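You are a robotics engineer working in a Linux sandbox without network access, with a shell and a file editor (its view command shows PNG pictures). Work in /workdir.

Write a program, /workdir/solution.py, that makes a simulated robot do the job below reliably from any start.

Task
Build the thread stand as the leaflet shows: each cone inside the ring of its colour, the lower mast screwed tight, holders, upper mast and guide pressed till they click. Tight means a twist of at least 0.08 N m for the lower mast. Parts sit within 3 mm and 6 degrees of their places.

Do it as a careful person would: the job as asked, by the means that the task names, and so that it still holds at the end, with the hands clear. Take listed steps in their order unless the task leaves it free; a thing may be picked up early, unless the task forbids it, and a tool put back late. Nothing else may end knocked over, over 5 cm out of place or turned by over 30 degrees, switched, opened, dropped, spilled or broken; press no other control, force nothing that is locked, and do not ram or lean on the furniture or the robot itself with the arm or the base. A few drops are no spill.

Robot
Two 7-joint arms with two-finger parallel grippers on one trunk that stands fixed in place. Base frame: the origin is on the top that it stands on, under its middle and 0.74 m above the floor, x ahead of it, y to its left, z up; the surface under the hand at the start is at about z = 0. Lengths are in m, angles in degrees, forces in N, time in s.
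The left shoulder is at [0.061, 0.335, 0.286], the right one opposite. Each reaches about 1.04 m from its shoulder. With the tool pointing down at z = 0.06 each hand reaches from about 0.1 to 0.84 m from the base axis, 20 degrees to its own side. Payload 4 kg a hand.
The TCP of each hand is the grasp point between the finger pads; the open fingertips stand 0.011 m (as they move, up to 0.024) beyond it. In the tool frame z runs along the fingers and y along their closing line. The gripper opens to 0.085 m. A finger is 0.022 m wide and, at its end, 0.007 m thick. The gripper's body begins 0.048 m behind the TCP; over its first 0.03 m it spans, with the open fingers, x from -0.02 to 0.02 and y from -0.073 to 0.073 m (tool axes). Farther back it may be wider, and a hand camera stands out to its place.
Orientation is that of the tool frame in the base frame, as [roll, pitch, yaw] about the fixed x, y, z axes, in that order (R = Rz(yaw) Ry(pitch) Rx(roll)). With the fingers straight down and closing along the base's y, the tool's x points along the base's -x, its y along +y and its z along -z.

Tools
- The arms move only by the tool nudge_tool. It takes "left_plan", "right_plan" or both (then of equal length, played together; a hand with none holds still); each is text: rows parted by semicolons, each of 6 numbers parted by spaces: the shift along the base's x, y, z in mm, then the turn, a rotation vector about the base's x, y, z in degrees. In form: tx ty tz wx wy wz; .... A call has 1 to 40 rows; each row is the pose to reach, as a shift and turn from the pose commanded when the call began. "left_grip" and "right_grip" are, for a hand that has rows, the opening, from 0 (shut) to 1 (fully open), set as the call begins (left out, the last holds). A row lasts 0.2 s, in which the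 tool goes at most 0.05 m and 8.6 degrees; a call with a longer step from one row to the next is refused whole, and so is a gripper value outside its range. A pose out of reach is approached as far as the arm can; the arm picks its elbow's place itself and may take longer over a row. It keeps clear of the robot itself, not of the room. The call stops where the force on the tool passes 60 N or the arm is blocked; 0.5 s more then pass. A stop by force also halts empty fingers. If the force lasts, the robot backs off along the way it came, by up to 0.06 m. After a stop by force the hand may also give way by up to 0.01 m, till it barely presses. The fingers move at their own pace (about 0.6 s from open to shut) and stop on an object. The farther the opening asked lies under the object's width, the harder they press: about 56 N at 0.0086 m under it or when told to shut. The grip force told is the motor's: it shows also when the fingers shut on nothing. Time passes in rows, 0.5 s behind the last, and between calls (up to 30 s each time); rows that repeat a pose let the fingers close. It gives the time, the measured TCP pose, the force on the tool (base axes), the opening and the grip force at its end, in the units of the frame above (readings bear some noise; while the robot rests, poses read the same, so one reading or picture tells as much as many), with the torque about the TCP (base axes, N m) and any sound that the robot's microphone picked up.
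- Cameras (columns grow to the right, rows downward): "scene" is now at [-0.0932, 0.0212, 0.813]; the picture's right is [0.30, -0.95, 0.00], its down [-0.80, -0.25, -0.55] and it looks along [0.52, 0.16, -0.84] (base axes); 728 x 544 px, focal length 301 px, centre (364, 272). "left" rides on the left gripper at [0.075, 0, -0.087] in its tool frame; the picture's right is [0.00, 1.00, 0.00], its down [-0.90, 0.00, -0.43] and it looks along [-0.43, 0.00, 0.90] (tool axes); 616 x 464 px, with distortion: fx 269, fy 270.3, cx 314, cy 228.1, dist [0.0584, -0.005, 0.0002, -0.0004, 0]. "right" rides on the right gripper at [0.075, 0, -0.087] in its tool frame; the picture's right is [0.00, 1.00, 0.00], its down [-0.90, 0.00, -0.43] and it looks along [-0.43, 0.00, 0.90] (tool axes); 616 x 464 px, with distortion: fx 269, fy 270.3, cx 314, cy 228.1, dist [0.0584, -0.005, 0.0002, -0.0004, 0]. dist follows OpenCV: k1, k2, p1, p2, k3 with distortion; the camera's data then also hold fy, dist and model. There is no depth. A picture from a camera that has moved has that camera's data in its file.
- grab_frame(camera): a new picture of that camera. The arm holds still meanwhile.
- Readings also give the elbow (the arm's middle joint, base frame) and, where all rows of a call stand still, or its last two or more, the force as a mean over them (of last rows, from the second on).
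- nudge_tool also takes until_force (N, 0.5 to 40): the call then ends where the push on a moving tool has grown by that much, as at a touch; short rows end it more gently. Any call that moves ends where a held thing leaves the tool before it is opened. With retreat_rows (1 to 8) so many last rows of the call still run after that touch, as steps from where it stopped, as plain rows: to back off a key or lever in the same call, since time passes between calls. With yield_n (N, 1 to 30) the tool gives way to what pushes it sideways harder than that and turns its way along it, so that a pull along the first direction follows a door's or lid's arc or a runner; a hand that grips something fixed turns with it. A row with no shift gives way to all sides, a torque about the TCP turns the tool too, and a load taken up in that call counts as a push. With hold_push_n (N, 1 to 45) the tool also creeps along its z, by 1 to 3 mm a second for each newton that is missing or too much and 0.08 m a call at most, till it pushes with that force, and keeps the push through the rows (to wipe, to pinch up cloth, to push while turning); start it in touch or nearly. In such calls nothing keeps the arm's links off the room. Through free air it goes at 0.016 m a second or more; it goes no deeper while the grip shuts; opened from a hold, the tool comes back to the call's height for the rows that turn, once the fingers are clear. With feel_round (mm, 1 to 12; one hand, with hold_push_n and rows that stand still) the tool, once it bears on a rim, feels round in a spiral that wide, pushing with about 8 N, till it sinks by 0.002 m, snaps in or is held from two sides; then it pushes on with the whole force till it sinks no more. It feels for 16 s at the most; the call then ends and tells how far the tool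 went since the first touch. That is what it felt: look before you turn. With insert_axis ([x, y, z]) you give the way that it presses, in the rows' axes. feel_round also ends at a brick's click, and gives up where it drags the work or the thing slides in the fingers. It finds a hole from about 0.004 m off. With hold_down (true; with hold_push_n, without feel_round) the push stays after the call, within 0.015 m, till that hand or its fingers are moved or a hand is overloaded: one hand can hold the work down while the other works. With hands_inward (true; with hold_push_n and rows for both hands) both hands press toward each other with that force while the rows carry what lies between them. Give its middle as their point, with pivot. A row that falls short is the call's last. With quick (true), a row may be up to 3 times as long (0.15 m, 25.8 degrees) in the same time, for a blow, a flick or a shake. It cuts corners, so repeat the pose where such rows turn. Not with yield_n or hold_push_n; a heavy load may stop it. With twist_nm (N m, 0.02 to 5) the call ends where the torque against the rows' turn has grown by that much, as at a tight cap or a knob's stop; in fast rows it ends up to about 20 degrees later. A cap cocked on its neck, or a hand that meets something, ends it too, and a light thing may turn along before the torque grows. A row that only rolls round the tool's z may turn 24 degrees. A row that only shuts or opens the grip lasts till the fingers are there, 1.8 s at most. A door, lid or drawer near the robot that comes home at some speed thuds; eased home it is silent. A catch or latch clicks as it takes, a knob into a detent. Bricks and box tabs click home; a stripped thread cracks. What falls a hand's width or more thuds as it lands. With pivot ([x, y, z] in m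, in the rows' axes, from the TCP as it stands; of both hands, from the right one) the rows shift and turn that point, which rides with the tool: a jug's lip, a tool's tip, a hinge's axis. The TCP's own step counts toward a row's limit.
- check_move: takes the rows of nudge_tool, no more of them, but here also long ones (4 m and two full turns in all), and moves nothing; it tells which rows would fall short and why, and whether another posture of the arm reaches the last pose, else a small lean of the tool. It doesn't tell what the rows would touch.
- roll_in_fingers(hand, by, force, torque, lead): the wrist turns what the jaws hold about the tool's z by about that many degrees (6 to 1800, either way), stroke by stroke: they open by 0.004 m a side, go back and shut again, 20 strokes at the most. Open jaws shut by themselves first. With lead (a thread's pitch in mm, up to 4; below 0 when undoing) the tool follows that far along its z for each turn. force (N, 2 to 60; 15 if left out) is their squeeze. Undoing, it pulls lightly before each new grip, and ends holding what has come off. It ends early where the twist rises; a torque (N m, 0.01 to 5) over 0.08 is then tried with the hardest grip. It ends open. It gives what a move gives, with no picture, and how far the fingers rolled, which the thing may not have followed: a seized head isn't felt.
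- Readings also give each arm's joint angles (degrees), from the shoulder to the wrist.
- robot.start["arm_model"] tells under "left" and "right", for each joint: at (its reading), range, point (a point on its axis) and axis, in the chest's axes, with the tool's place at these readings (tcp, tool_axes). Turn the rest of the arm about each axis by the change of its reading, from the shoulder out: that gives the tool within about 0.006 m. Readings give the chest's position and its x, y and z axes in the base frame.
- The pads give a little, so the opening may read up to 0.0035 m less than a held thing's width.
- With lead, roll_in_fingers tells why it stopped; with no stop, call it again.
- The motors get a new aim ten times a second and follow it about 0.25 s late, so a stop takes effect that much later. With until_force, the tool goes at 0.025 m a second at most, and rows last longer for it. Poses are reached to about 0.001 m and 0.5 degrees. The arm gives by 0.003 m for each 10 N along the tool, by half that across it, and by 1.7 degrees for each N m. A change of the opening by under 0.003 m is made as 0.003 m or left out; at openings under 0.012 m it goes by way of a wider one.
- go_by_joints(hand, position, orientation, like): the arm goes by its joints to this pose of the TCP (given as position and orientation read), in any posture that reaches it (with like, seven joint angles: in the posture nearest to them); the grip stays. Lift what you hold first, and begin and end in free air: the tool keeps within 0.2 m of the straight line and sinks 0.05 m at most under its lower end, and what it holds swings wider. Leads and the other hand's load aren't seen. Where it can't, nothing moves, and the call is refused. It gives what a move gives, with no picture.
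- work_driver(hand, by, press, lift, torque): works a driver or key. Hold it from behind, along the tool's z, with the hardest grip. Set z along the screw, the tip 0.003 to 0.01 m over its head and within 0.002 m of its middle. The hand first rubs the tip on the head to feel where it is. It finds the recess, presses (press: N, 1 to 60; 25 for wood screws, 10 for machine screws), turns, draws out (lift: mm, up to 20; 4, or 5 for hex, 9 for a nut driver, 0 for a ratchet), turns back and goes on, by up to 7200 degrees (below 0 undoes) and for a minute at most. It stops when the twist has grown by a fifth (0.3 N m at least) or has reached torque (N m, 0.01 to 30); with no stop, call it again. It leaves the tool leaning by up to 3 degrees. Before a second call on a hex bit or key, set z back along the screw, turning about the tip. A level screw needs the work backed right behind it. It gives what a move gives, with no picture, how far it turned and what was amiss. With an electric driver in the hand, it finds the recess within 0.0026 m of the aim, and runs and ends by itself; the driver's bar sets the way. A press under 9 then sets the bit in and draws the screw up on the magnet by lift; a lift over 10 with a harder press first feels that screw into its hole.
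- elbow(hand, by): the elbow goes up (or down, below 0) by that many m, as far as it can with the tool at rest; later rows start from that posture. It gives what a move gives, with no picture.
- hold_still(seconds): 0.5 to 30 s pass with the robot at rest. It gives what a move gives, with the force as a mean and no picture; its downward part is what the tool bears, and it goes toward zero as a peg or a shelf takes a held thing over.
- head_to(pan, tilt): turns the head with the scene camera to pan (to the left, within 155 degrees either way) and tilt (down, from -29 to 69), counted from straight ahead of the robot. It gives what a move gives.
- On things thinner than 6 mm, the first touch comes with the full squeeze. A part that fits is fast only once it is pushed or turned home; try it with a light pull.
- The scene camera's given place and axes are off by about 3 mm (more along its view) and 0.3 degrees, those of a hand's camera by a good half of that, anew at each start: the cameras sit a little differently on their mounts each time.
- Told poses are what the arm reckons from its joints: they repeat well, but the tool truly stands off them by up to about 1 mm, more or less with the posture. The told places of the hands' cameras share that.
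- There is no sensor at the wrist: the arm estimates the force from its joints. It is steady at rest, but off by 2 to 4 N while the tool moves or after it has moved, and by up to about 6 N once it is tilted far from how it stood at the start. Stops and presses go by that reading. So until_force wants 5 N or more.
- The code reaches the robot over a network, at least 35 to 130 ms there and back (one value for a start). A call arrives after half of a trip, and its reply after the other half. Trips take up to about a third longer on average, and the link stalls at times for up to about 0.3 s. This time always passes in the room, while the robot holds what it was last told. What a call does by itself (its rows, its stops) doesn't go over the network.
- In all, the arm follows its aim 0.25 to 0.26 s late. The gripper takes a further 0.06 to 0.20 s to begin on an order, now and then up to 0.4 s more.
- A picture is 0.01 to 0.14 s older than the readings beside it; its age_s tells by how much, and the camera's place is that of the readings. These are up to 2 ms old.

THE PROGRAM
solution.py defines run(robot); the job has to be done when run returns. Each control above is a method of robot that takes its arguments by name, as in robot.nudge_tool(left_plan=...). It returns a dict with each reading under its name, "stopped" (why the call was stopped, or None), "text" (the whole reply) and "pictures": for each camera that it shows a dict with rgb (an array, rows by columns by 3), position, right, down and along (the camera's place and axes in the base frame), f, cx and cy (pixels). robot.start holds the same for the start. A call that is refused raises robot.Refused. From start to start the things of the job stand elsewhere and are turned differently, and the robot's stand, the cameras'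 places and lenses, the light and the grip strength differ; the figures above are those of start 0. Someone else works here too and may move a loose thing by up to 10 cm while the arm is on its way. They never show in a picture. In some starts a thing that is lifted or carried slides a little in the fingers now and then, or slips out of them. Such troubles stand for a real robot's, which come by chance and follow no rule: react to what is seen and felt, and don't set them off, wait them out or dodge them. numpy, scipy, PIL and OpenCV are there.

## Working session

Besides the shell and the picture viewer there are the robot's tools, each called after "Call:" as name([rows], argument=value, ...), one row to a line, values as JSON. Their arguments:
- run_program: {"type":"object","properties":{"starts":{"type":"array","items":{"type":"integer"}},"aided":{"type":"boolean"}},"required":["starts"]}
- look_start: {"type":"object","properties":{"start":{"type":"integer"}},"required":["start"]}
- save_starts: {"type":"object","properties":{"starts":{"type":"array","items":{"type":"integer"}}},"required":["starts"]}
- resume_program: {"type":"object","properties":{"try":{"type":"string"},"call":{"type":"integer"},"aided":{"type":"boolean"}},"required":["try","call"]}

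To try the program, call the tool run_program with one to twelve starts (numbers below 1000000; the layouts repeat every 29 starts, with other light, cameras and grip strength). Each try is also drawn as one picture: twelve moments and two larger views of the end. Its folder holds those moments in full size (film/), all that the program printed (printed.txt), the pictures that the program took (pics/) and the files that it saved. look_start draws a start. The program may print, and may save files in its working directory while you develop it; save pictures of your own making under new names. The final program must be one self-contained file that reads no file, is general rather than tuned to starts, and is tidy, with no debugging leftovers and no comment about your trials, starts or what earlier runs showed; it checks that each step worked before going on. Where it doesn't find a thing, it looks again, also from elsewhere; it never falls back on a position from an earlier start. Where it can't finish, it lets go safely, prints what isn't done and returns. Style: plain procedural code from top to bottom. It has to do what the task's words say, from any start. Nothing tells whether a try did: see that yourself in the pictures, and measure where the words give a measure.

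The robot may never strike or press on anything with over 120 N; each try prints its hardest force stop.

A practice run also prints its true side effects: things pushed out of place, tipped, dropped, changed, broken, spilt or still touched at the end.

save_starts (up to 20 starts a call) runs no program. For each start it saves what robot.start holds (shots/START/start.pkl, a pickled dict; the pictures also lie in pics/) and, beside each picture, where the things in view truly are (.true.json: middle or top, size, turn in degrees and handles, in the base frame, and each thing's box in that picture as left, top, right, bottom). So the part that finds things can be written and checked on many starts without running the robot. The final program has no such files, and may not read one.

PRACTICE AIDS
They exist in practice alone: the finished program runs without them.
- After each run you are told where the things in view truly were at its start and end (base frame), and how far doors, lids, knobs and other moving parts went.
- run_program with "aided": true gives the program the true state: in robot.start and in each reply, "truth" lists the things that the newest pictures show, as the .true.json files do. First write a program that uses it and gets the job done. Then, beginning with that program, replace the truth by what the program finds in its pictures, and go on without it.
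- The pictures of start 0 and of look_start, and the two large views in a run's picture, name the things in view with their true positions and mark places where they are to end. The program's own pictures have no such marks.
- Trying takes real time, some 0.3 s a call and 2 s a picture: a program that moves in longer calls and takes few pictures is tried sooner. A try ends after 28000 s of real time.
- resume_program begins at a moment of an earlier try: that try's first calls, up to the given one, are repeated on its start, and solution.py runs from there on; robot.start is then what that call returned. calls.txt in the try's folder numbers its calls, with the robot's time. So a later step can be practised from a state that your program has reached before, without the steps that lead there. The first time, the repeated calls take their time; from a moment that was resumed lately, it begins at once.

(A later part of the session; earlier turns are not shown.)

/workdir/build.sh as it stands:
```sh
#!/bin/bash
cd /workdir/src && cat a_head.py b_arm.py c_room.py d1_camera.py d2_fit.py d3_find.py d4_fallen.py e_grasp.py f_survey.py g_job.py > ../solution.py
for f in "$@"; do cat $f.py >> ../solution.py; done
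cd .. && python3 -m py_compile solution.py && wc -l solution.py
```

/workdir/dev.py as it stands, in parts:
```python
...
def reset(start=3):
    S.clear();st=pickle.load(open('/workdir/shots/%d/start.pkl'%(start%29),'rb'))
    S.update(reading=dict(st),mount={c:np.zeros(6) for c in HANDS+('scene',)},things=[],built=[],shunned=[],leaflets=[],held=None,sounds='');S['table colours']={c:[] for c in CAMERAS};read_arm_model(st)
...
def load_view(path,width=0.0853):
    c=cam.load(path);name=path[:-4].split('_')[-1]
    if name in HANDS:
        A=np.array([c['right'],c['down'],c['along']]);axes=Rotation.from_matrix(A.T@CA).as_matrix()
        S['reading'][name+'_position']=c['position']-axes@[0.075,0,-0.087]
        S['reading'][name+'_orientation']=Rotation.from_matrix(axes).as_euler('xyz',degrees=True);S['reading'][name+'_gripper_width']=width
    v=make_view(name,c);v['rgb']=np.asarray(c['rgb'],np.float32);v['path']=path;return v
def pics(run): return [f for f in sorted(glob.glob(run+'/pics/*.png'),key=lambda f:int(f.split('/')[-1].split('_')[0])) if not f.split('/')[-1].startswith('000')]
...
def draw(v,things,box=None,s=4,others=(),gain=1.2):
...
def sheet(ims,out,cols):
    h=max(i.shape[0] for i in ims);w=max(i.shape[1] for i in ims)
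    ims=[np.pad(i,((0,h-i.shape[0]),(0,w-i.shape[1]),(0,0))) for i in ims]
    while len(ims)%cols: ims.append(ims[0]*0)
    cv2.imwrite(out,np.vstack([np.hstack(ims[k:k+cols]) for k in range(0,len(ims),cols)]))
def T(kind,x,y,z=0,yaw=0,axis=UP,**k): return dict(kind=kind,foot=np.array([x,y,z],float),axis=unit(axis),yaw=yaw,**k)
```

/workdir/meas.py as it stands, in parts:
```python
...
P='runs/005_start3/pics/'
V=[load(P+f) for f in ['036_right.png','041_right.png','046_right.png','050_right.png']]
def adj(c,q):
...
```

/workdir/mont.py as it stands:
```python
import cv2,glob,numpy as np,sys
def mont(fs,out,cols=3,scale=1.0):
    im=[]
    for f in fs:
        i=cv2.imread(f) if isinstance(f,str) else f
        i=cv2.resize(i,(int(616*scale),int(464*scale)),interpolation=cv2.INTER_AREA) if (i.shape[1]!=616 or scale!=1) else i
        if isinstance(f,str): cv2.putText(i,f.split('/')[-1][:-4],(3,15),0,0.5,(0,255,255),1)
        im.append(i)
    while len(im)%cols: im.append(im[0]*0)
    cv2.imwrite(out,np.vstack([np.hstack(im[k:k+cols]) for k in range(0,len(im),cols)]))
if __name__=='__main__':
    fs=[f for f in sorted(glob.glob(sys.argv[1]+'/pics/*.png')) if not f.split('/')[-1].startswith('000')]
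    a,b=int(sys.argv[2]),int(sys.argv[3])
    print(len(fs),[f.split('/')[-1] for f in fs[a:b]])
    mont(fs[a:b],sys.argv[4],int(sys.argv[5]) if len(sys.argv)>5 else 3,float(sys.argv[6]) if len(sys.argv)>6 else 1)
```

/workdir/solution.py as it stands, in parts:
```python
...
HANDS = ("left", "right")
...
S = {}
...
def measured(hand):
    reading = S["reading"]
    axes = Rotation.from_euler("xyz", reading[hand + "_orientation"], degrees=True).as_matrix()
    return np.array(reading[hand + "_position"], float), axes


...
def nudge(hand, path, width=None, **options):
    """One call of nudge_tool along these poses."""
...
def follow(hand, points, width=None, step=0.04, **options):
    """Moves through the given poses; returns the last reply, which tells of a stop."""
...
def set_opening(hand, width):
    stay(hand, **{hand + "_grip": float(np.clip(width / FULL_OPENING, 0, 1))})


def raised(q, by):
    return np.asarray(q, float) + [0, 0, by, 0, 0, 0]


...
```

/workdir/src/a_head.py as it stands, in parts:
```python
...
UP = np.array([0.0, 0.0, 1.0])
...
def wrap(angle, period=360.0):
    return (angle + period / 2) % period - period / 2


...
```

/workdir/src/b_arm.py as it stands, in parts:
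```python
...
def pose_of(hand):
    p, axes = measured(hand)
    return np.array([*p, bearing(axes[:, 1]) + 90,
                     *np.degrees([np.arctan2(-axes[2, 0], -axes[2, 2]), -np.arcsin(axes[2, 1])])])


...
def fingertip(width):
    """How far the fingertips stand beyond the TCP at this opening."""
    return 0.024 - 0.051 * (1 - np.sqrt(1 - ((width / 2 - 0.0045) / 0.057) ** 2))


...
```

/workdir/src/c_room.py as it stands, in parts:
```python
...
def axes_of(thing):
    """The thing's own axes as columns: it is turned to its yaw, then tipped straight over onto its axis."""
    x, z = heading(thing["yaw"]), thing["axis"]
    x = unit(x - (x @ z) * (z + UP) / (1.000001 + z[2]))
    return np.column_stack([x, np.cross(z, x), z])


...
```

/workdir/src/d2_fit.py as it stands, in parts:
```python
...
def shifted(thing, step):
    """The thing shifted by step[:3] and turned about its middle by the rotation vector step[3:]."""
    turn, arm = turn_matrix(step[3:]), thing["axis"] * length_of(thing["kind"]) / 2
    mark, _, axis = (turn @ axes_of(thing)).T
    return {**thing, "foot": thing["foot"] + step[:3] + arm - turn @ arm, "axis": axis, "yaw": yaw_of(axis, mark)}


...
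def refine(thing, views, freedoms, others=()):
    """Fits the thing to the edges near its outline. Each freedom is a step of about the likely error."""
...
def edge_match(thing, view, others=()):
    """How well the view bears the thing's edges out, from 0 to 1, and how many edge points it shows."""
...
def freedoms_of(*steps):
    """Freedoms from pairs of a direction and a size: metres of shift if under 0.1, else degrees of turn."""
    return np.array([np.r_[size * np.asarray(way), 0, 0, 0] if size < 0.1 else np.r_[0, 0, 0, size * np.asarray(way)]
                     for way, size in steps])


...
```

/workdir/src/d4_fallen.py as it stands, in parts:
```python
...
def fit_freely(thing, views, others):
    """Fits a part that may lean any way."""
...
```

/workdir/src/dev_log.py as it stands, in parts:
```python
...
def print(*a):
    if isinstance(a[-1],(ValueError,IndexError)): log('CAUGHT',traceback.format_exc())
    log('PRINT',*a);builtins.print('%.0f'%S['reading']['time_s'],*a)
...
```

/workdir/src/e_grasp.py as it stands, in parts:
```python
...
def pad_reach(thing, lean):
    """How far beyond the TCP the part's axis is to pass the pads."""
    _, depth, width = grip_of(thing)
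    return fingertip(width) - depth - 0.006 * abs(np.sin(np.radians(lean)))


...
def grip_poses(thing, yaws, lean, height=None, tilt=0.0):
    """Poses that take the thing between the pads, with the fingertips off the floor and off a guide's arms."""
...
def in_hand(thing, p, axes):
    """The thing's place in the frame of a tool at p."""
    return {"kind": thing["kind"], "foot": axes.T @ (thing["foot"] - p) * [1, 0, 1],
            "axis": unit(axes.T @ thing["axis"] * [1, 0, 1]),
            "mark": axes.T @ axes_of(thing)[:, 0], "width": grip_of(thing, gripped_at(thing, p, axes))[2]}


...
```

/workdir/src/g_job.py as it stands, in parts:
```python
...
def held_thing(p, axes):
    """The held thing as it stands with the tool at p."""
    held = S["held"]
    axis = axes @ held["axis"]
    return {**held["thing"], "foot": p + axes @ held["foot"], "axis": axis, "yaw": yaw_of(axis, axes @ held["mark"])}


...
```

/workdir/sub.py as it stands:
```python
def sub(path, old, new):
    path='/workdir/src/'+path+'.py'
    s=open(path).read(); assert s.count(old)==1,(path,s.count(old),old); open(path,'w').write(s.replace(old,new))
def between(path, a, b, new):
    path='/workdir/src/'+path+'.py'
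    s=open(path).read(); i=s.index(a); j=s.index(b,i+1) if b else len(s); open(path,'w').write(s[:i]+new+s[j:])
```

View /workdir/tmp/a.png

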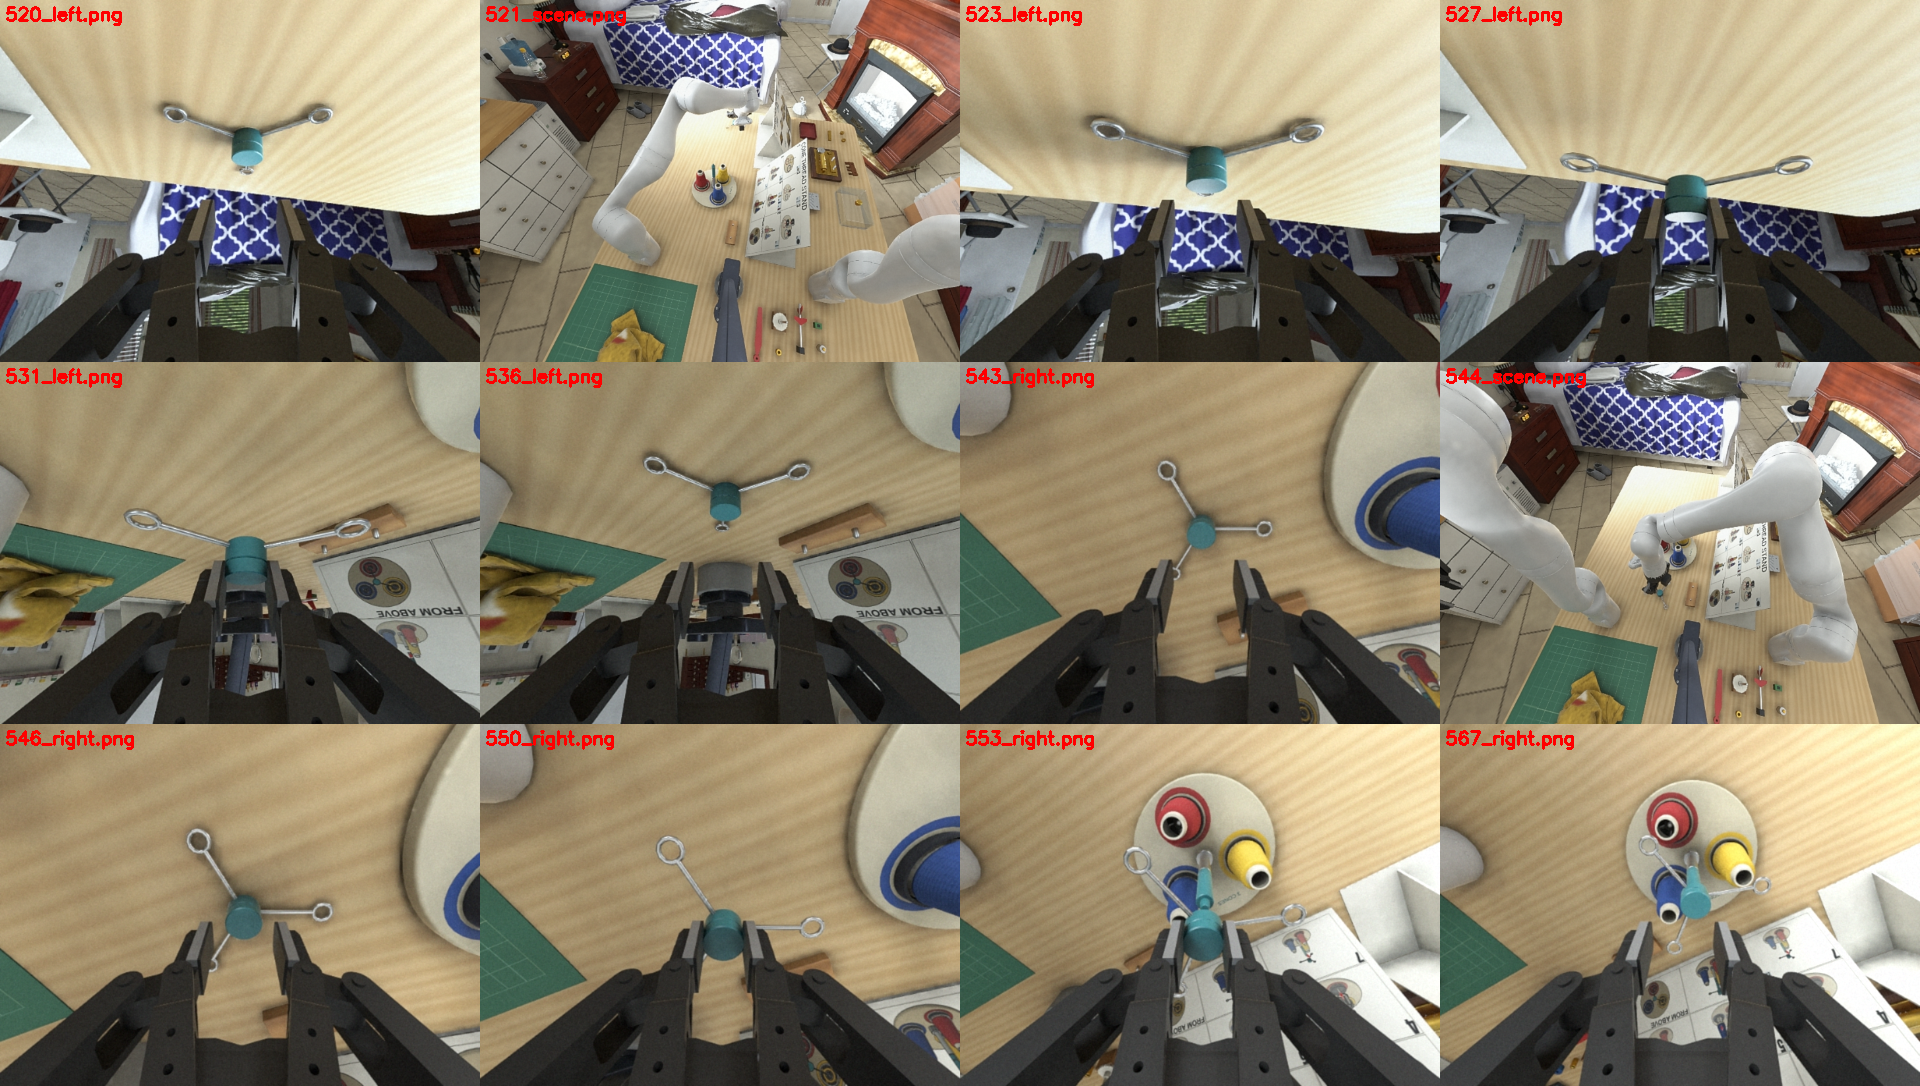

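```bash
cd /workdir; cat > t_g.py <<'E'
from dev import *
reset(0);R='runs/038_start3074/pics/'
ims=[]
for n in ('550','553'):
    v=load_view(R+n+'_right.png',0.0245);p,axes=v['tool'];print(n,pose_of('right'))
    base={'kind':'guide','axis':UP}
    foot=p+pad_reach(T('guide',0,0),0)*axes[:,2]-0.019*UP
    foot[2]=p[2]-fingertip(0.025)-0.010+0.0
    trials=[refine({**base,'foot':foot+dz*UP,'yaw':float(y)},[v],freedoms_of((UP,0.001),(UP,4),((1,0,0),0.001),((0,1,0),0.001))) for y in range(0,120,5) for dz in (-0.004,-0.002,0,0.002)]
    g=max(trials,key=lambda t:edge_match(t,v)[0]);f=fit_freely(g,[v],[])
    for t in (g,f): print('  ',edge_match(t,v),'foot in tool',axes.T@(t['foot']-p)*1000,'axis',axes.T@t['axis'],'yaw rel',wrap(t['yaw']-pose_of('right')[3],120))
    ims+=[draw(v,[t],s=3,box=(180,130,260,200)) for t in (g,f)]
sheet(ims,'tmp/a.png',2)
E
python3 t_g.py; cat src/b_arm.py | sed -n 1,179p
```

```text
550 [ 0.1783  0.1522  0.0997 66.1898 -0.0562  0.1201]
   (0.4783316670116706, 194) foot in tool [-1.0507 -0.4808 37.0653] axis [ 0.001  -0.0021 -1.    ] yaw rel 29.65293966968524
   (0.5761562667002494, 194) foot in tool [-0.8474 -0.7677 37.4749] axis [-0.033   0.0266 -0.9991] yaw rel 30.274469073069938
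553 [ 0.3949  0.1333  0.2432 57.6929 -0.0805 -0.1048]
   (0.4918766511185773, 215) foot in tool [-0.5023  0.4419 35.6163] axis [ 0.0014  0.0018 -1.    ] yaw rel 41.206541437952865
   (0.565918315477978, 208) foot in tool [-3.153  -0.1605 37.9323] axis [ 0.0804  0.0053 -0.9967] yaw rel 41.205511868075405


# ---------------------------------------------------------------- the arms
# A pose is (x, y, z, yaw, lean, tilt): the TCP, the bearing of the camera's side of the hand, the lean
# about the closing line (positive: the wrist goes to the camera's side) and the closing line's own tilt.

def frame(q):
    """The tool's axes at a pose, as columns."""
    angles = np.radians(np.asarray(q, float)[..., 3:])
    (cy, cl, ct), (sy, sl, st) = np.moveaxis(np.cos(angles), -1, 0), np.moveaxis(np.sin(angles), -1, 0)
    ahead, up = np.stack([cy, sy, 0 * cy], -1), np.stack([sy * st, -cy * st, ct], -1)
    cl, sl = cl[..., None], sl[..., None]
    return np.stack([cl * ahead - sl * up, np.stack([sy * ct, -cy * ct, -st], -1), -sl * ahead - cl * up], -1)


def measured(hand):
    reading = S["reading"]
    axes = Rotation.from_euler("xyz", reading[hand + "_orientation"], degrees=True).as_matrix()
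    return np.array(reading[hand + "_position"], float), axes


def pose_of(hand):
    p, axes = measured(hand)
    return np.array([*p, bearing(axes[:, 1]) + 90,
                     *np.degrees([np.arctan2(-axes[2, 0], -axes[2, 2]), -np.arcsin(axes[2, 1])])])


def opening(hand):
    return float(S["reading"][hand + "_gripper_width"])


def command(control, hand=None, **arguments):
    """Calls a control of the robot and keeps its readings; the hand's aim starts anew from them."""
    reply = getattr(S["robot"], control)(**arguments, **({"hand": hand} if hand else {}))
    S["reading"] = {**S["reading"], **reply}
    S["sounds"] += str(reply.get("heard") or "")
    if hand:
        S["aim"][hand] = measured(hand)
    return reply


def rows_to(hand, path):
    """The poses of a path as rows of shift and turn from the hand's aim."""
    p, axes = S["aim"][hand]
    turns = turn_vector(frame(path) @ axes.T)
    for k in range(1, len(turns)):
        other = turns[k] - 360 * unit(turns[k])
        if np.linalg.norm(other - turns[k - 1]) < np.linalg.norm(turns[k] - turns[k - 1]):
            turns[k] = other
    return ";".join(" ".join("%.2f" % v for v in row) for row in np.hstack([1000 * (path[:, :3] - p), turns]))


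def subdivide(points, step, turn):
    out = [np.asarray(points[0], float)[None]]
    for a, b in zip(points[:-1], points[1:]):
        d = np.asarray(b, float) - a
        n = int(max(1, np.ceil(np.linalg.norm(d[:3]) / step), np.ceil(np.linalg.norm(d[3:]) / turn)))
        out.append(a + np.linspace(0, 1, n + 1)[1:, None] * d)
    return np.vstack(out)


def nudge(hand, path, width=None, **options):
    """One call of nudge_tool along these poses."""
    arguments = {hand + "_plan": rows_to(hand, np.asarray(path, float))}
    if width is not None:
        arguments[hand + "_grip"] = float(np.clip(width / FULL_OPENING, 0, 1))
    reply = command("nudge_tool", **arguments, **options)
    p, axes = measured(hand)
    want_p, want_axes = np.asarray(path[-1][:3], float), frame(path[-1])
    off = turn_vector(axes @ want_axes.T)
    if S["held"]:
        S["held last at"] = p
    if reply["stopped"] or "hold_push_n" in options:
        S["aim"][hand] = p, axes
    elif abs(S["reading"][hand + "_force"][2]) > 6:
        S["aim"][hand] = want_p, want_axes
    elif np.linalg.norm(p - want_p) > 0.003 or np.linalg.norm(off) > 2:
        S["aim"][hand] = p, axes
    else:
        S["aim"][hand] = want_p + 0.35 * (p - want_p), turn_matrix(0.35 * off) @ want_axes
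    return reply


def follow(hand, points, width=None, step=0.04, **options):
    """Moves through the given poses; returns the last reply, which tells of a stop."""
    here = pose_of(hand)
    here[3] = points[0][3] + wrap(here[3] - points[0][3])
    path = subdivide([here] + list(points), step, 7.4)[1:]
    for piece in np.array_split(path, int(np.ceil(len(path) / 38))):
        reply = nudge(hand, piece, width, **options)
        if reply["stopped"]:
            break
    return reply


def stay(hand, **options):
    """A call of nudge_tool whose rows stand still."""
    return command("nudge_tool", **{hand + "_plan": ";".join(["0 0 0 0 0 0"] * 4)}, **options)


def set_opening(hand, width):
    stay(hand, **{hand + "_grip": float(np.clip(width / FULL_OPENING, 0, 1))})


def raised(q, by):
    return np.asarray(q, float) + [0, 0, by, 0, 0, 0]


def in_reach(hand, points):
    """Asks the robot whether it can go through these poses from where it is."""
    here = pose_of(hand)
    here[3] = points[0][3] + wrap(here[3] - points[0][3])
    path = subdivide([here] + list(points), 0.25, 30)[1:]
    try:
        return "short" not in S["robot"].check_move(**{hand + "_plan": rows_to(hand, path[:40])})["text"]
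    except S["robot"].Refused:
        return False


def read_arm_model(start):
    S["arm"] = {}
    chest, axes = np.array(start["chest position"]), np.array(start["chest axes"]).T
    for hand in HANDS:
        model = start["arm_model"][hand]
        points = np.array(model["point"]) @ axes.T + chest
        tcp = axes @ model["tcp"] + chest
        S["arm"][hand] = {"shoulder": np.array([points[0, 0], points[0, 1], points[1, 2]]),
                          "swing sign": np.sign(model["axis"][0][2]),
                          "roll sign": -np.sign(np.dot(model["axis"][6], model["tool_axes"][2])),
                          "links": [np.linalg.norm(a - b) for a, b in
                                    ((points[3], points[1]), (points[5], points[3]), (tcp, points[5]))]}


def posture(hand, q):
    """Elbow, wrist, roll angle and the least angle left to a joint's end, with the elbow at its highest.
    A move that is under way may go a little nearer to those ends than a plan may."""
    arm, axes = S["arm"][hand], frame(q)
    upper, fore, tool = arm["links"]
    wrist = q[..., :3] - tool * axes[..., 2]
    span = wrist - arm["shoulder"]
    length = np.linalg.norm(span, axis=-1)
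    fold = (length ** 2 - upper ** 2 - fore ** 2) / (2 * upper * fore)
    bend = np.degrees(np.arccos(np.clip(fold, -1, 1))) - 200 * np.maximum(fold - 1, 0)
    rise = np.arccos(np.clip((upper ** 2 + length ** 2 - fore ** 2) / (2 * upper * length), -1, 1))[..., None]
    across = unit(np.cross(UP, span))
    elbow = arm["shoulder"] + upper * (np.cos(rise) * unit(span) + np.sin(rise) * np.cross(unit(span), across))
    forearm = unit(wrist - elbow)
    hinge = unit(np.cross(forearm, axes[..., 2]))
    pitch = np.degrees(np.arccos(np.clip((forearm * axes[..., 2]).sum(-1), -1, 1)))
    twist = np.degrees(np.arccos(np.clip((hinge * across).sum(-1), -1, 1)))
    roll = np.degrees(np.arctan2((hinge * axes[..., 0]).sum(-1), -(hinge * axes[..., 1]).sum(-1)))
    spare = np.minimum.reduce([4 * (143.5 - bend), bend - 14, 114 - pitch, 2 * (pitch - 9), 125 - twist,
                               165 - abs(bearing(span)), 200 * (np.hypot(span[..., 0], span[..., 1]) - 0.14)])
    return elbow, wrist, roll, spare + (6 if S["held"] else 0)


def fingertip(width):
    """How far the fingertips stand beyond the TCP at this opening."""
    return 0.024 - 0.051 * (1 - np.sqrt(1 - ((width / 2 - 0.0045) / 0.057) ** 2))


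def hand_balls(width):
    """The hand as balls (x, y, z, radius, wanted gap) in the tool frame; the first 16 are the pads."""
    tip, half = fingertip(width), width / 2
    balls = [(x, side * (half + 0.005 + 0.0007 * k), tip - 0.0055 - 0.010 * k, 0.0057, 0.001)
             for side in (-1, 1) for x in (-0.0055, 0.0055) for k in range(4)]
    knee = np.array([0.052 + 0.14 * width, -0.062 - 0.22 * width])
    for side in (-1, 1):
        for x in (-0.007, 0.007):
            balls.append((x, side * (half + 0.009), tip - 0.048, 0.012, 0.004))
            for t in (0.0, 0.5, 1.0):
                y, z = (1 - t) * np.array([half + 0.019, tip - 0.051]) + t * knee
                balls.append((x, side * y, z, 0.013, 0.004))
        balls += [(0, side * 0.02, -0.068, 0.022, 0.004), (0, side * 0.028, -0.09, 0.024, 0.006),
                  (0.052, side * 0.028, -0.155, 0.027, 0.008)]
    balls += [(0, 0, -0.068, 0.022, 0.004), (0, 0, -0.125, 0.044, 0.006), (-0.044, 0, -0.096, 0.019, 0.005),
              (-0.044, 0, -0.110, 0.019, 0.005), (0.081, 0, -0.097, 0.021, 0.005), (0.052, 0, -0.113, 0.012, 0.005)]
    balls += [(0, 0, -h, 0.04, 0.008) for h in (0.165, 0.2, 0.235)] + [(0, 0, -h, 0.05, 0.01) for h in (0.27, 0.31)]
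    return np.array(balls)
```

View /workdir/tmp/a.png

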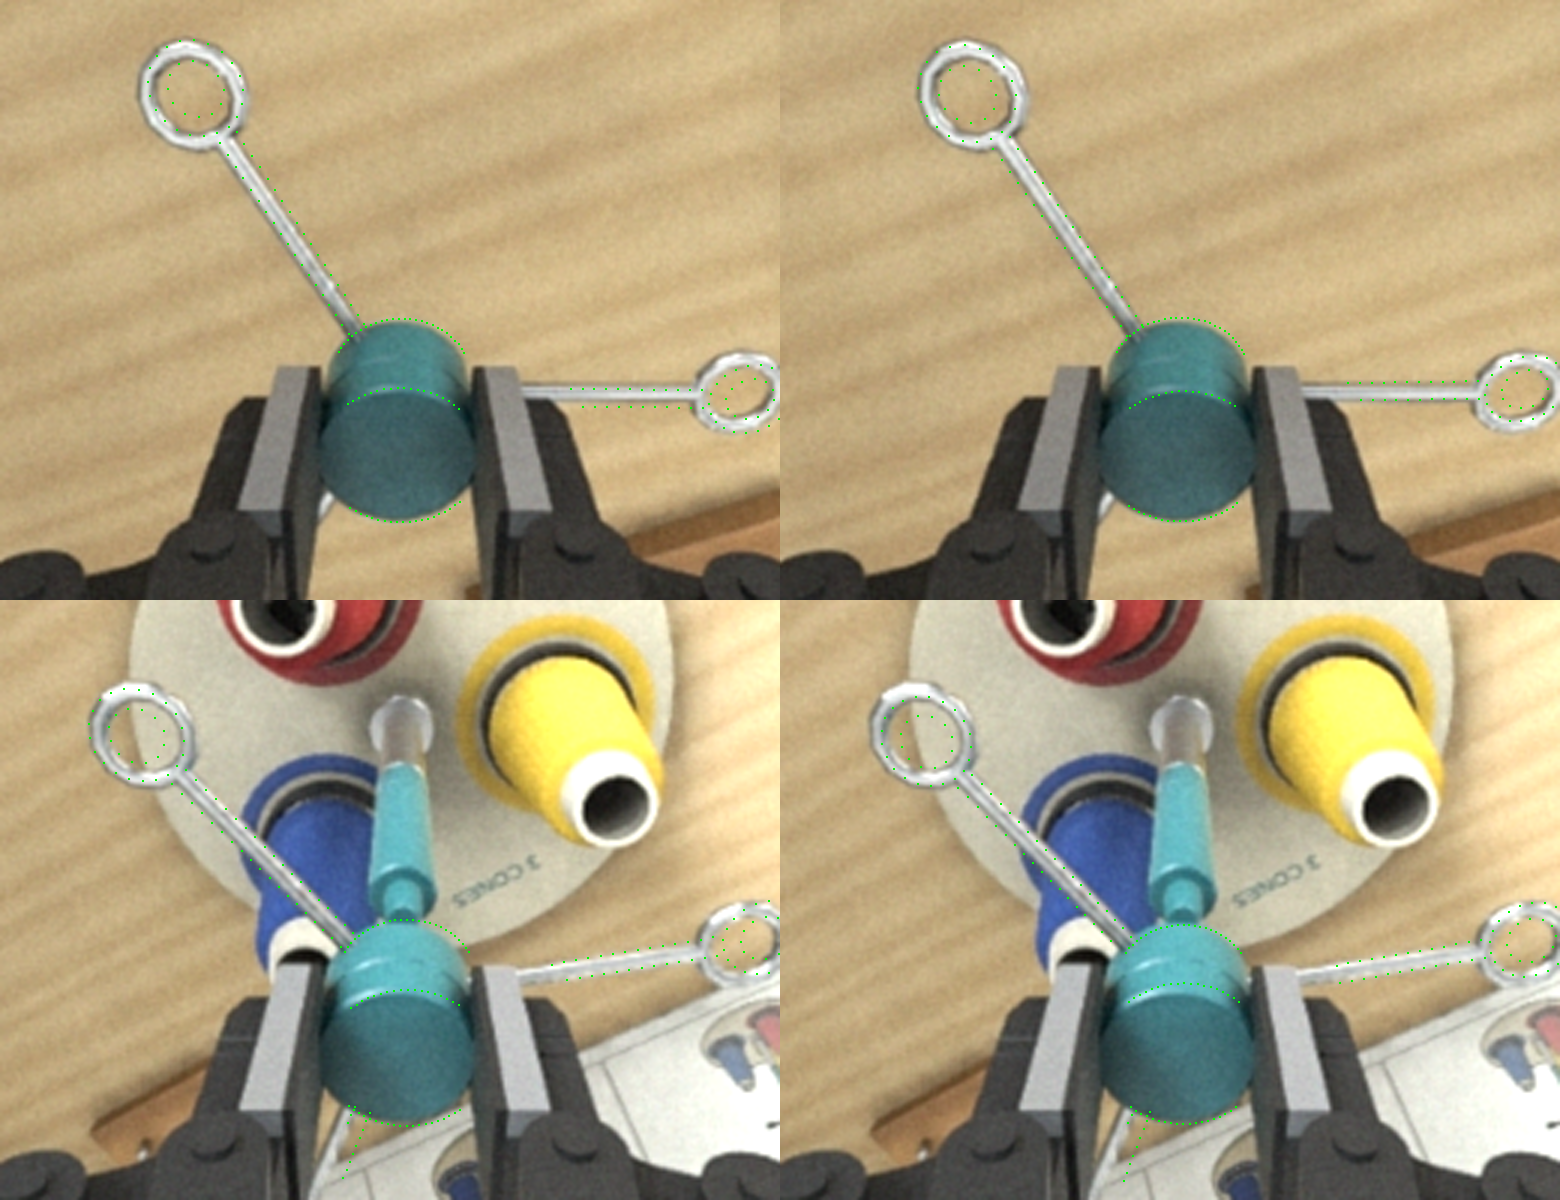

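```bash
cd /workdir; cp solution.py tmp/solution_f257.py; cat > src/dev_turn.py <<'E'

def run(robot):
    S.update(robot=robot,reading=dict(robot.start),held=None,sounds='',things=[])
    S['aim']={h:measured(h) for h in HANDS}
    def tr(tag):
        r=robot.grab_frame(camera='scene');r2=robot.grab_frame(camera='right')
        print(tag,{t['name']:(t['yaw'],t['centre'][2]) for t in r['truth']+r2['truth'] if any(k in t['name'] for k in('guide','mast','stand base'))},S['reading']['right_wrist_torque'],S['sounds'])
    tr('before');q=raised(pose_of('right'),-0.058);print(q)
    follow('right',[q],step=0.004,until_force=8);set_opening('right',0.015);tr('gripped')
    for k in range(4):
        q=q-[0,0,0,2.75,0,0]
        r=nudge('right',[q]*2,twist_nm=0.05);print(r['stopped']);tr('turn%d'%k)
        if r['stopped']: break
    set_opening('right',0.04);follow('right',[raised(pose_of('right'),0.06)],step=0.012);tr('end')
E
./build.sh dev_turn
```

```text
2339 solution.py
```

Call:
resume_program(try="038_start3074", call=529, aided=true)

```text
start 3074: the program ran to its end; ended at 1195 s after 13 calls; force stops 0; side effects: none; picture: runs/039_start3074/film.png
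truly, at the start (base frame, m): thread stand base middle [0.4, 0.131, 0.034], turned 178.0 degrees; cone cup middle [0.612, 0.243, 0.006], turned 69.0 degrees; red thread cone middle [0.137, 0.186, 0.05], turned 144.0 degrees; cone cup middle [0.599, 0.153, 0.006], turned -80.0 degrees; blue thread cone middle [0.348, 0.303, 0.05], turned -130.0 degrees; cone cup middle [0.748, 0.144, 0.006], turned -45.0 degrees; yellow thread cone middle [0.26, 0.336, 0.05], turned 157.0 degrees; cone holder middle [0.714, 0.223, 0.02], turned -85.0 degrees; cone holder middle [0.764, 0.042, 0.02], turned 10.0 degrees; cone holder middle [0.62, 0.044, 0.02], turned -20.0 degrees; lower mast middle [0.482, -0.018, 0.01], turned 29.0 degrees; upper mast middle [0.172, 0.019, 0.055], turned 180.0 degrees; thread guide middle [0.882, 0.107, 0.011], turned 108.0 degrees; thread stand leaflet middle [0.32, -0.15, 0.133], turned 178.0 degrees; new comb middle [0.405, -0.324, 0.016], turned 0.0 degrees; music box leaflet middle [0.765, -0.137, 0.133], turned 0.0 degrees
truly, at the end (base frame, m): thread stand base middle [0.397, 0.133, 0.034], turned 178.0 degrees; cone cup middle [0.344, 0.104, 0.022], turned 68.0 degrees; red thread cone middle [0.398, 0.192, 0.07], turned 154.0 degrees; cone cup middle [0.399, 0.192, 0.022], turned -80.0 degrees; blue thread cone middle [0.343, 0.105, 0.07], turned -130.0 degrees; cone cup middle [0.448, 0.101, 0.022], turned -96.0 degrees; yellow thread cone middle [0.448, 0.101, 0.07], turned 94.0 degrees; cone holder middle [0.399, 0.192, 0.04], turned -130.0 degrees; cone holder middle [0.448, 0.101, 0.04], turned 2.0 degrees; cone holder middle [0.344, 0.104, 0.04], turned -9.0 degrees; lower mast middle [0.397, 0.133, 0.066], turned 29.0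 degrees; upper mast middle [0.397, 0.133, 0.144], turned -139.0 degrees; thread guide middle [0.23, 0.132, 0.015], turned -45.0 degrees; peg block middle [0.2, 0.019, 0.011], turned 180.0 degrees; thread stand leaflet middle [0.32, -0.15, 0.133], turned 178.0 degrees
before {'thread stand base': (178.0, 0.034), 'lower mast': (29.0, 0.066), 'upper mast': (-139.0, 0.144), 'thread guide': (-45.0, 0.015)} [-0.01, 0.2, -0.02] 
[ 0.297       0.1433      0.1282     62.51099567 -0.90006716  0.69991364]
gripped {'thread stand base': (178.0, 0.034), 'lower mast': (29.0, 0.066), 'upper mast': (-139.0, 0.144), 'thread guide': (-45.0, 0.015)} [-0.06, 0.26, -0.04] 
stopped in row 2 (right hand): the torque grew by the amount asked; the commanded pose is now the measured one
turn0 {'thread stand base': (178.0, 0.034), 'lower mast': (29.0, 0.066), 'upper mast': (-139.0, 0.144), 'thread guide': (-45.0, 0.015)} [-0.22, 0.09, -0.02] 
end {'thread stand base': (178.0, 0.034), 'lower mast': (29.0, 0.066), 'upper mast': (-139.0, 0.144), 'thread guide': (-45.0, 0.015)} [-0.33, 0.29, -0.02]
```

```bash
cd /workdir; python3 - <<'E'
from sub import sub
sub('g_job','''def see_hold(view):
    """Finds whether the held thing has slid down in the fingers, unless it is seen from straight above."""
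    (p, axes), down = view["tool"], freedoms_of((-UP, 0.001))
''','''def see_turn(view):
    """Finds how the held guide is turned in the fingers."""
    expected, axes = held_thing(*view["tool"]), view["tool"][1]
    freedoms = freedoms_of((expected["axis"], 2), (axes[:, 0], 0.0007), (axes[:, 1], 0.0003), (axes[:, 2], 0.001))
    turns = np.arange(-57, 61, 3)
    trials = [refine(shifted(expected, np.r_[0, 0, 0, turn * expected["axis"]]), [view], freedoms) for turn in turns]
    matches = np.array([edge_match(trial, view)[0] for trial in trials]) - 0.001 * abs(turns)
    if matches.max() > 0.33:
        S["held"]["mark"] = axes.T @ axes_of(trials[matches.argmax()])[:, 0]


def see_hold(view):
    """Finds whether the held thing has slid down in the fingers, unless it is seen from straight above."""
    if S["held"]["kind"] == "guide":
        see_turn(view)
    (p, axes), down = view["tool"], freedoms_of((-UP, 0.001))
''')
E
cat > t_g2.py <<'E'
from dev import *
truth={'037_start3061':(-88,-89),'037_start3063':(32,-89),'037_start3064':(-59,180),'037_start3068':(28,-92),'037_start3069':(31,-89),'038_start3070':(26,150),'038_start3071':(61,-179),'038_start3073':(30,-90),'038_start3074':(-51,178),'038_start3081':(-156,84)}
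ims=[]
for run,(gy,by) in truth.items():
    reset(0);P=pics('runs/'+run);path=P[-2];hand=path[:-4].split('_')[-1]
    load_view(P[-1],0.038);qend=pose_of(hand)
    v=load_view(path,0.0245);p,axes=v['tool'];q=pose_of(hand)
    g=T('guide',0.3,0,0,yaw=by-90.0);S['base']=T('base',5,5)
    g['foot']=g['foot']+p-grip_poses(g,[q[3]],q[4])[0][:3]
    S['held']={**in_hand(g,p,axes),'hand':hand,'thing':g}
    t0=time.time();see_turn(v);dt=time.time()-t0;h=held_thing(p,axes)
    fr=freedoms_of((UP,2),(axes[:,0],0.0007),(axes[:,1],0.0003),(axes[:,2],0.001))
    M=[edge_match(refine({**h,'yaw':h['yaw']+d},[v],fr),v)[0] for d in range(0,120,3)]
    print(run,'lean %.0f'%q[4],'seen %.1f'%wrap(h['yaw']+wrap(qend[3]-q[3])-(by-90),120),'true',wrap(gy-by,120),'match %.2f next %.2f'%(M[0],max(M[3:-2])),'%.1fs'%dt)
    ims.append(draw(v,[h],s=2,box=(170,120,280,200)))
sheet(ims,'tmp/a.png',4)
E
python3 t_g2.py
```

```text
037_start3061 lean 0 seen 0.2 true 1.0 match 0.66 next 0.38 0.4s
037_start3063 lean 5 seen 2.9 true 1.0 match 0.42 next 0.37 0.4s
037_start3064 lean -0 seen 2.9 true 1.0 match 0.58 next 0.32 0.4s
037_start3068 lean 5 seen 0.8 true 0.0 match 0.66 next 0.42 0.4s
037_start3069 lean -0 seen -0.2 true 0.0 match 0.67 next 0.29 0.4s
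038_start3070 lean -5 seen 2.6 true -4.0 match 0.45 next 0.36 0.5s
038_start3071 lean -0 seen -0.6 true 0.0 match 0.56 next 0.43 0.5s
038_start3073 lean -0 seen 0.0 true 0.0 match 0.54 next 0.35 0.4s
038_start3074 lean -0 seen 10.6 true 11.0 match 0.50 next 0.31 0.4s
038_start3081 lean 0 seen -0.7 true 0.0 match 0.62 next 0.38 0.4s
```

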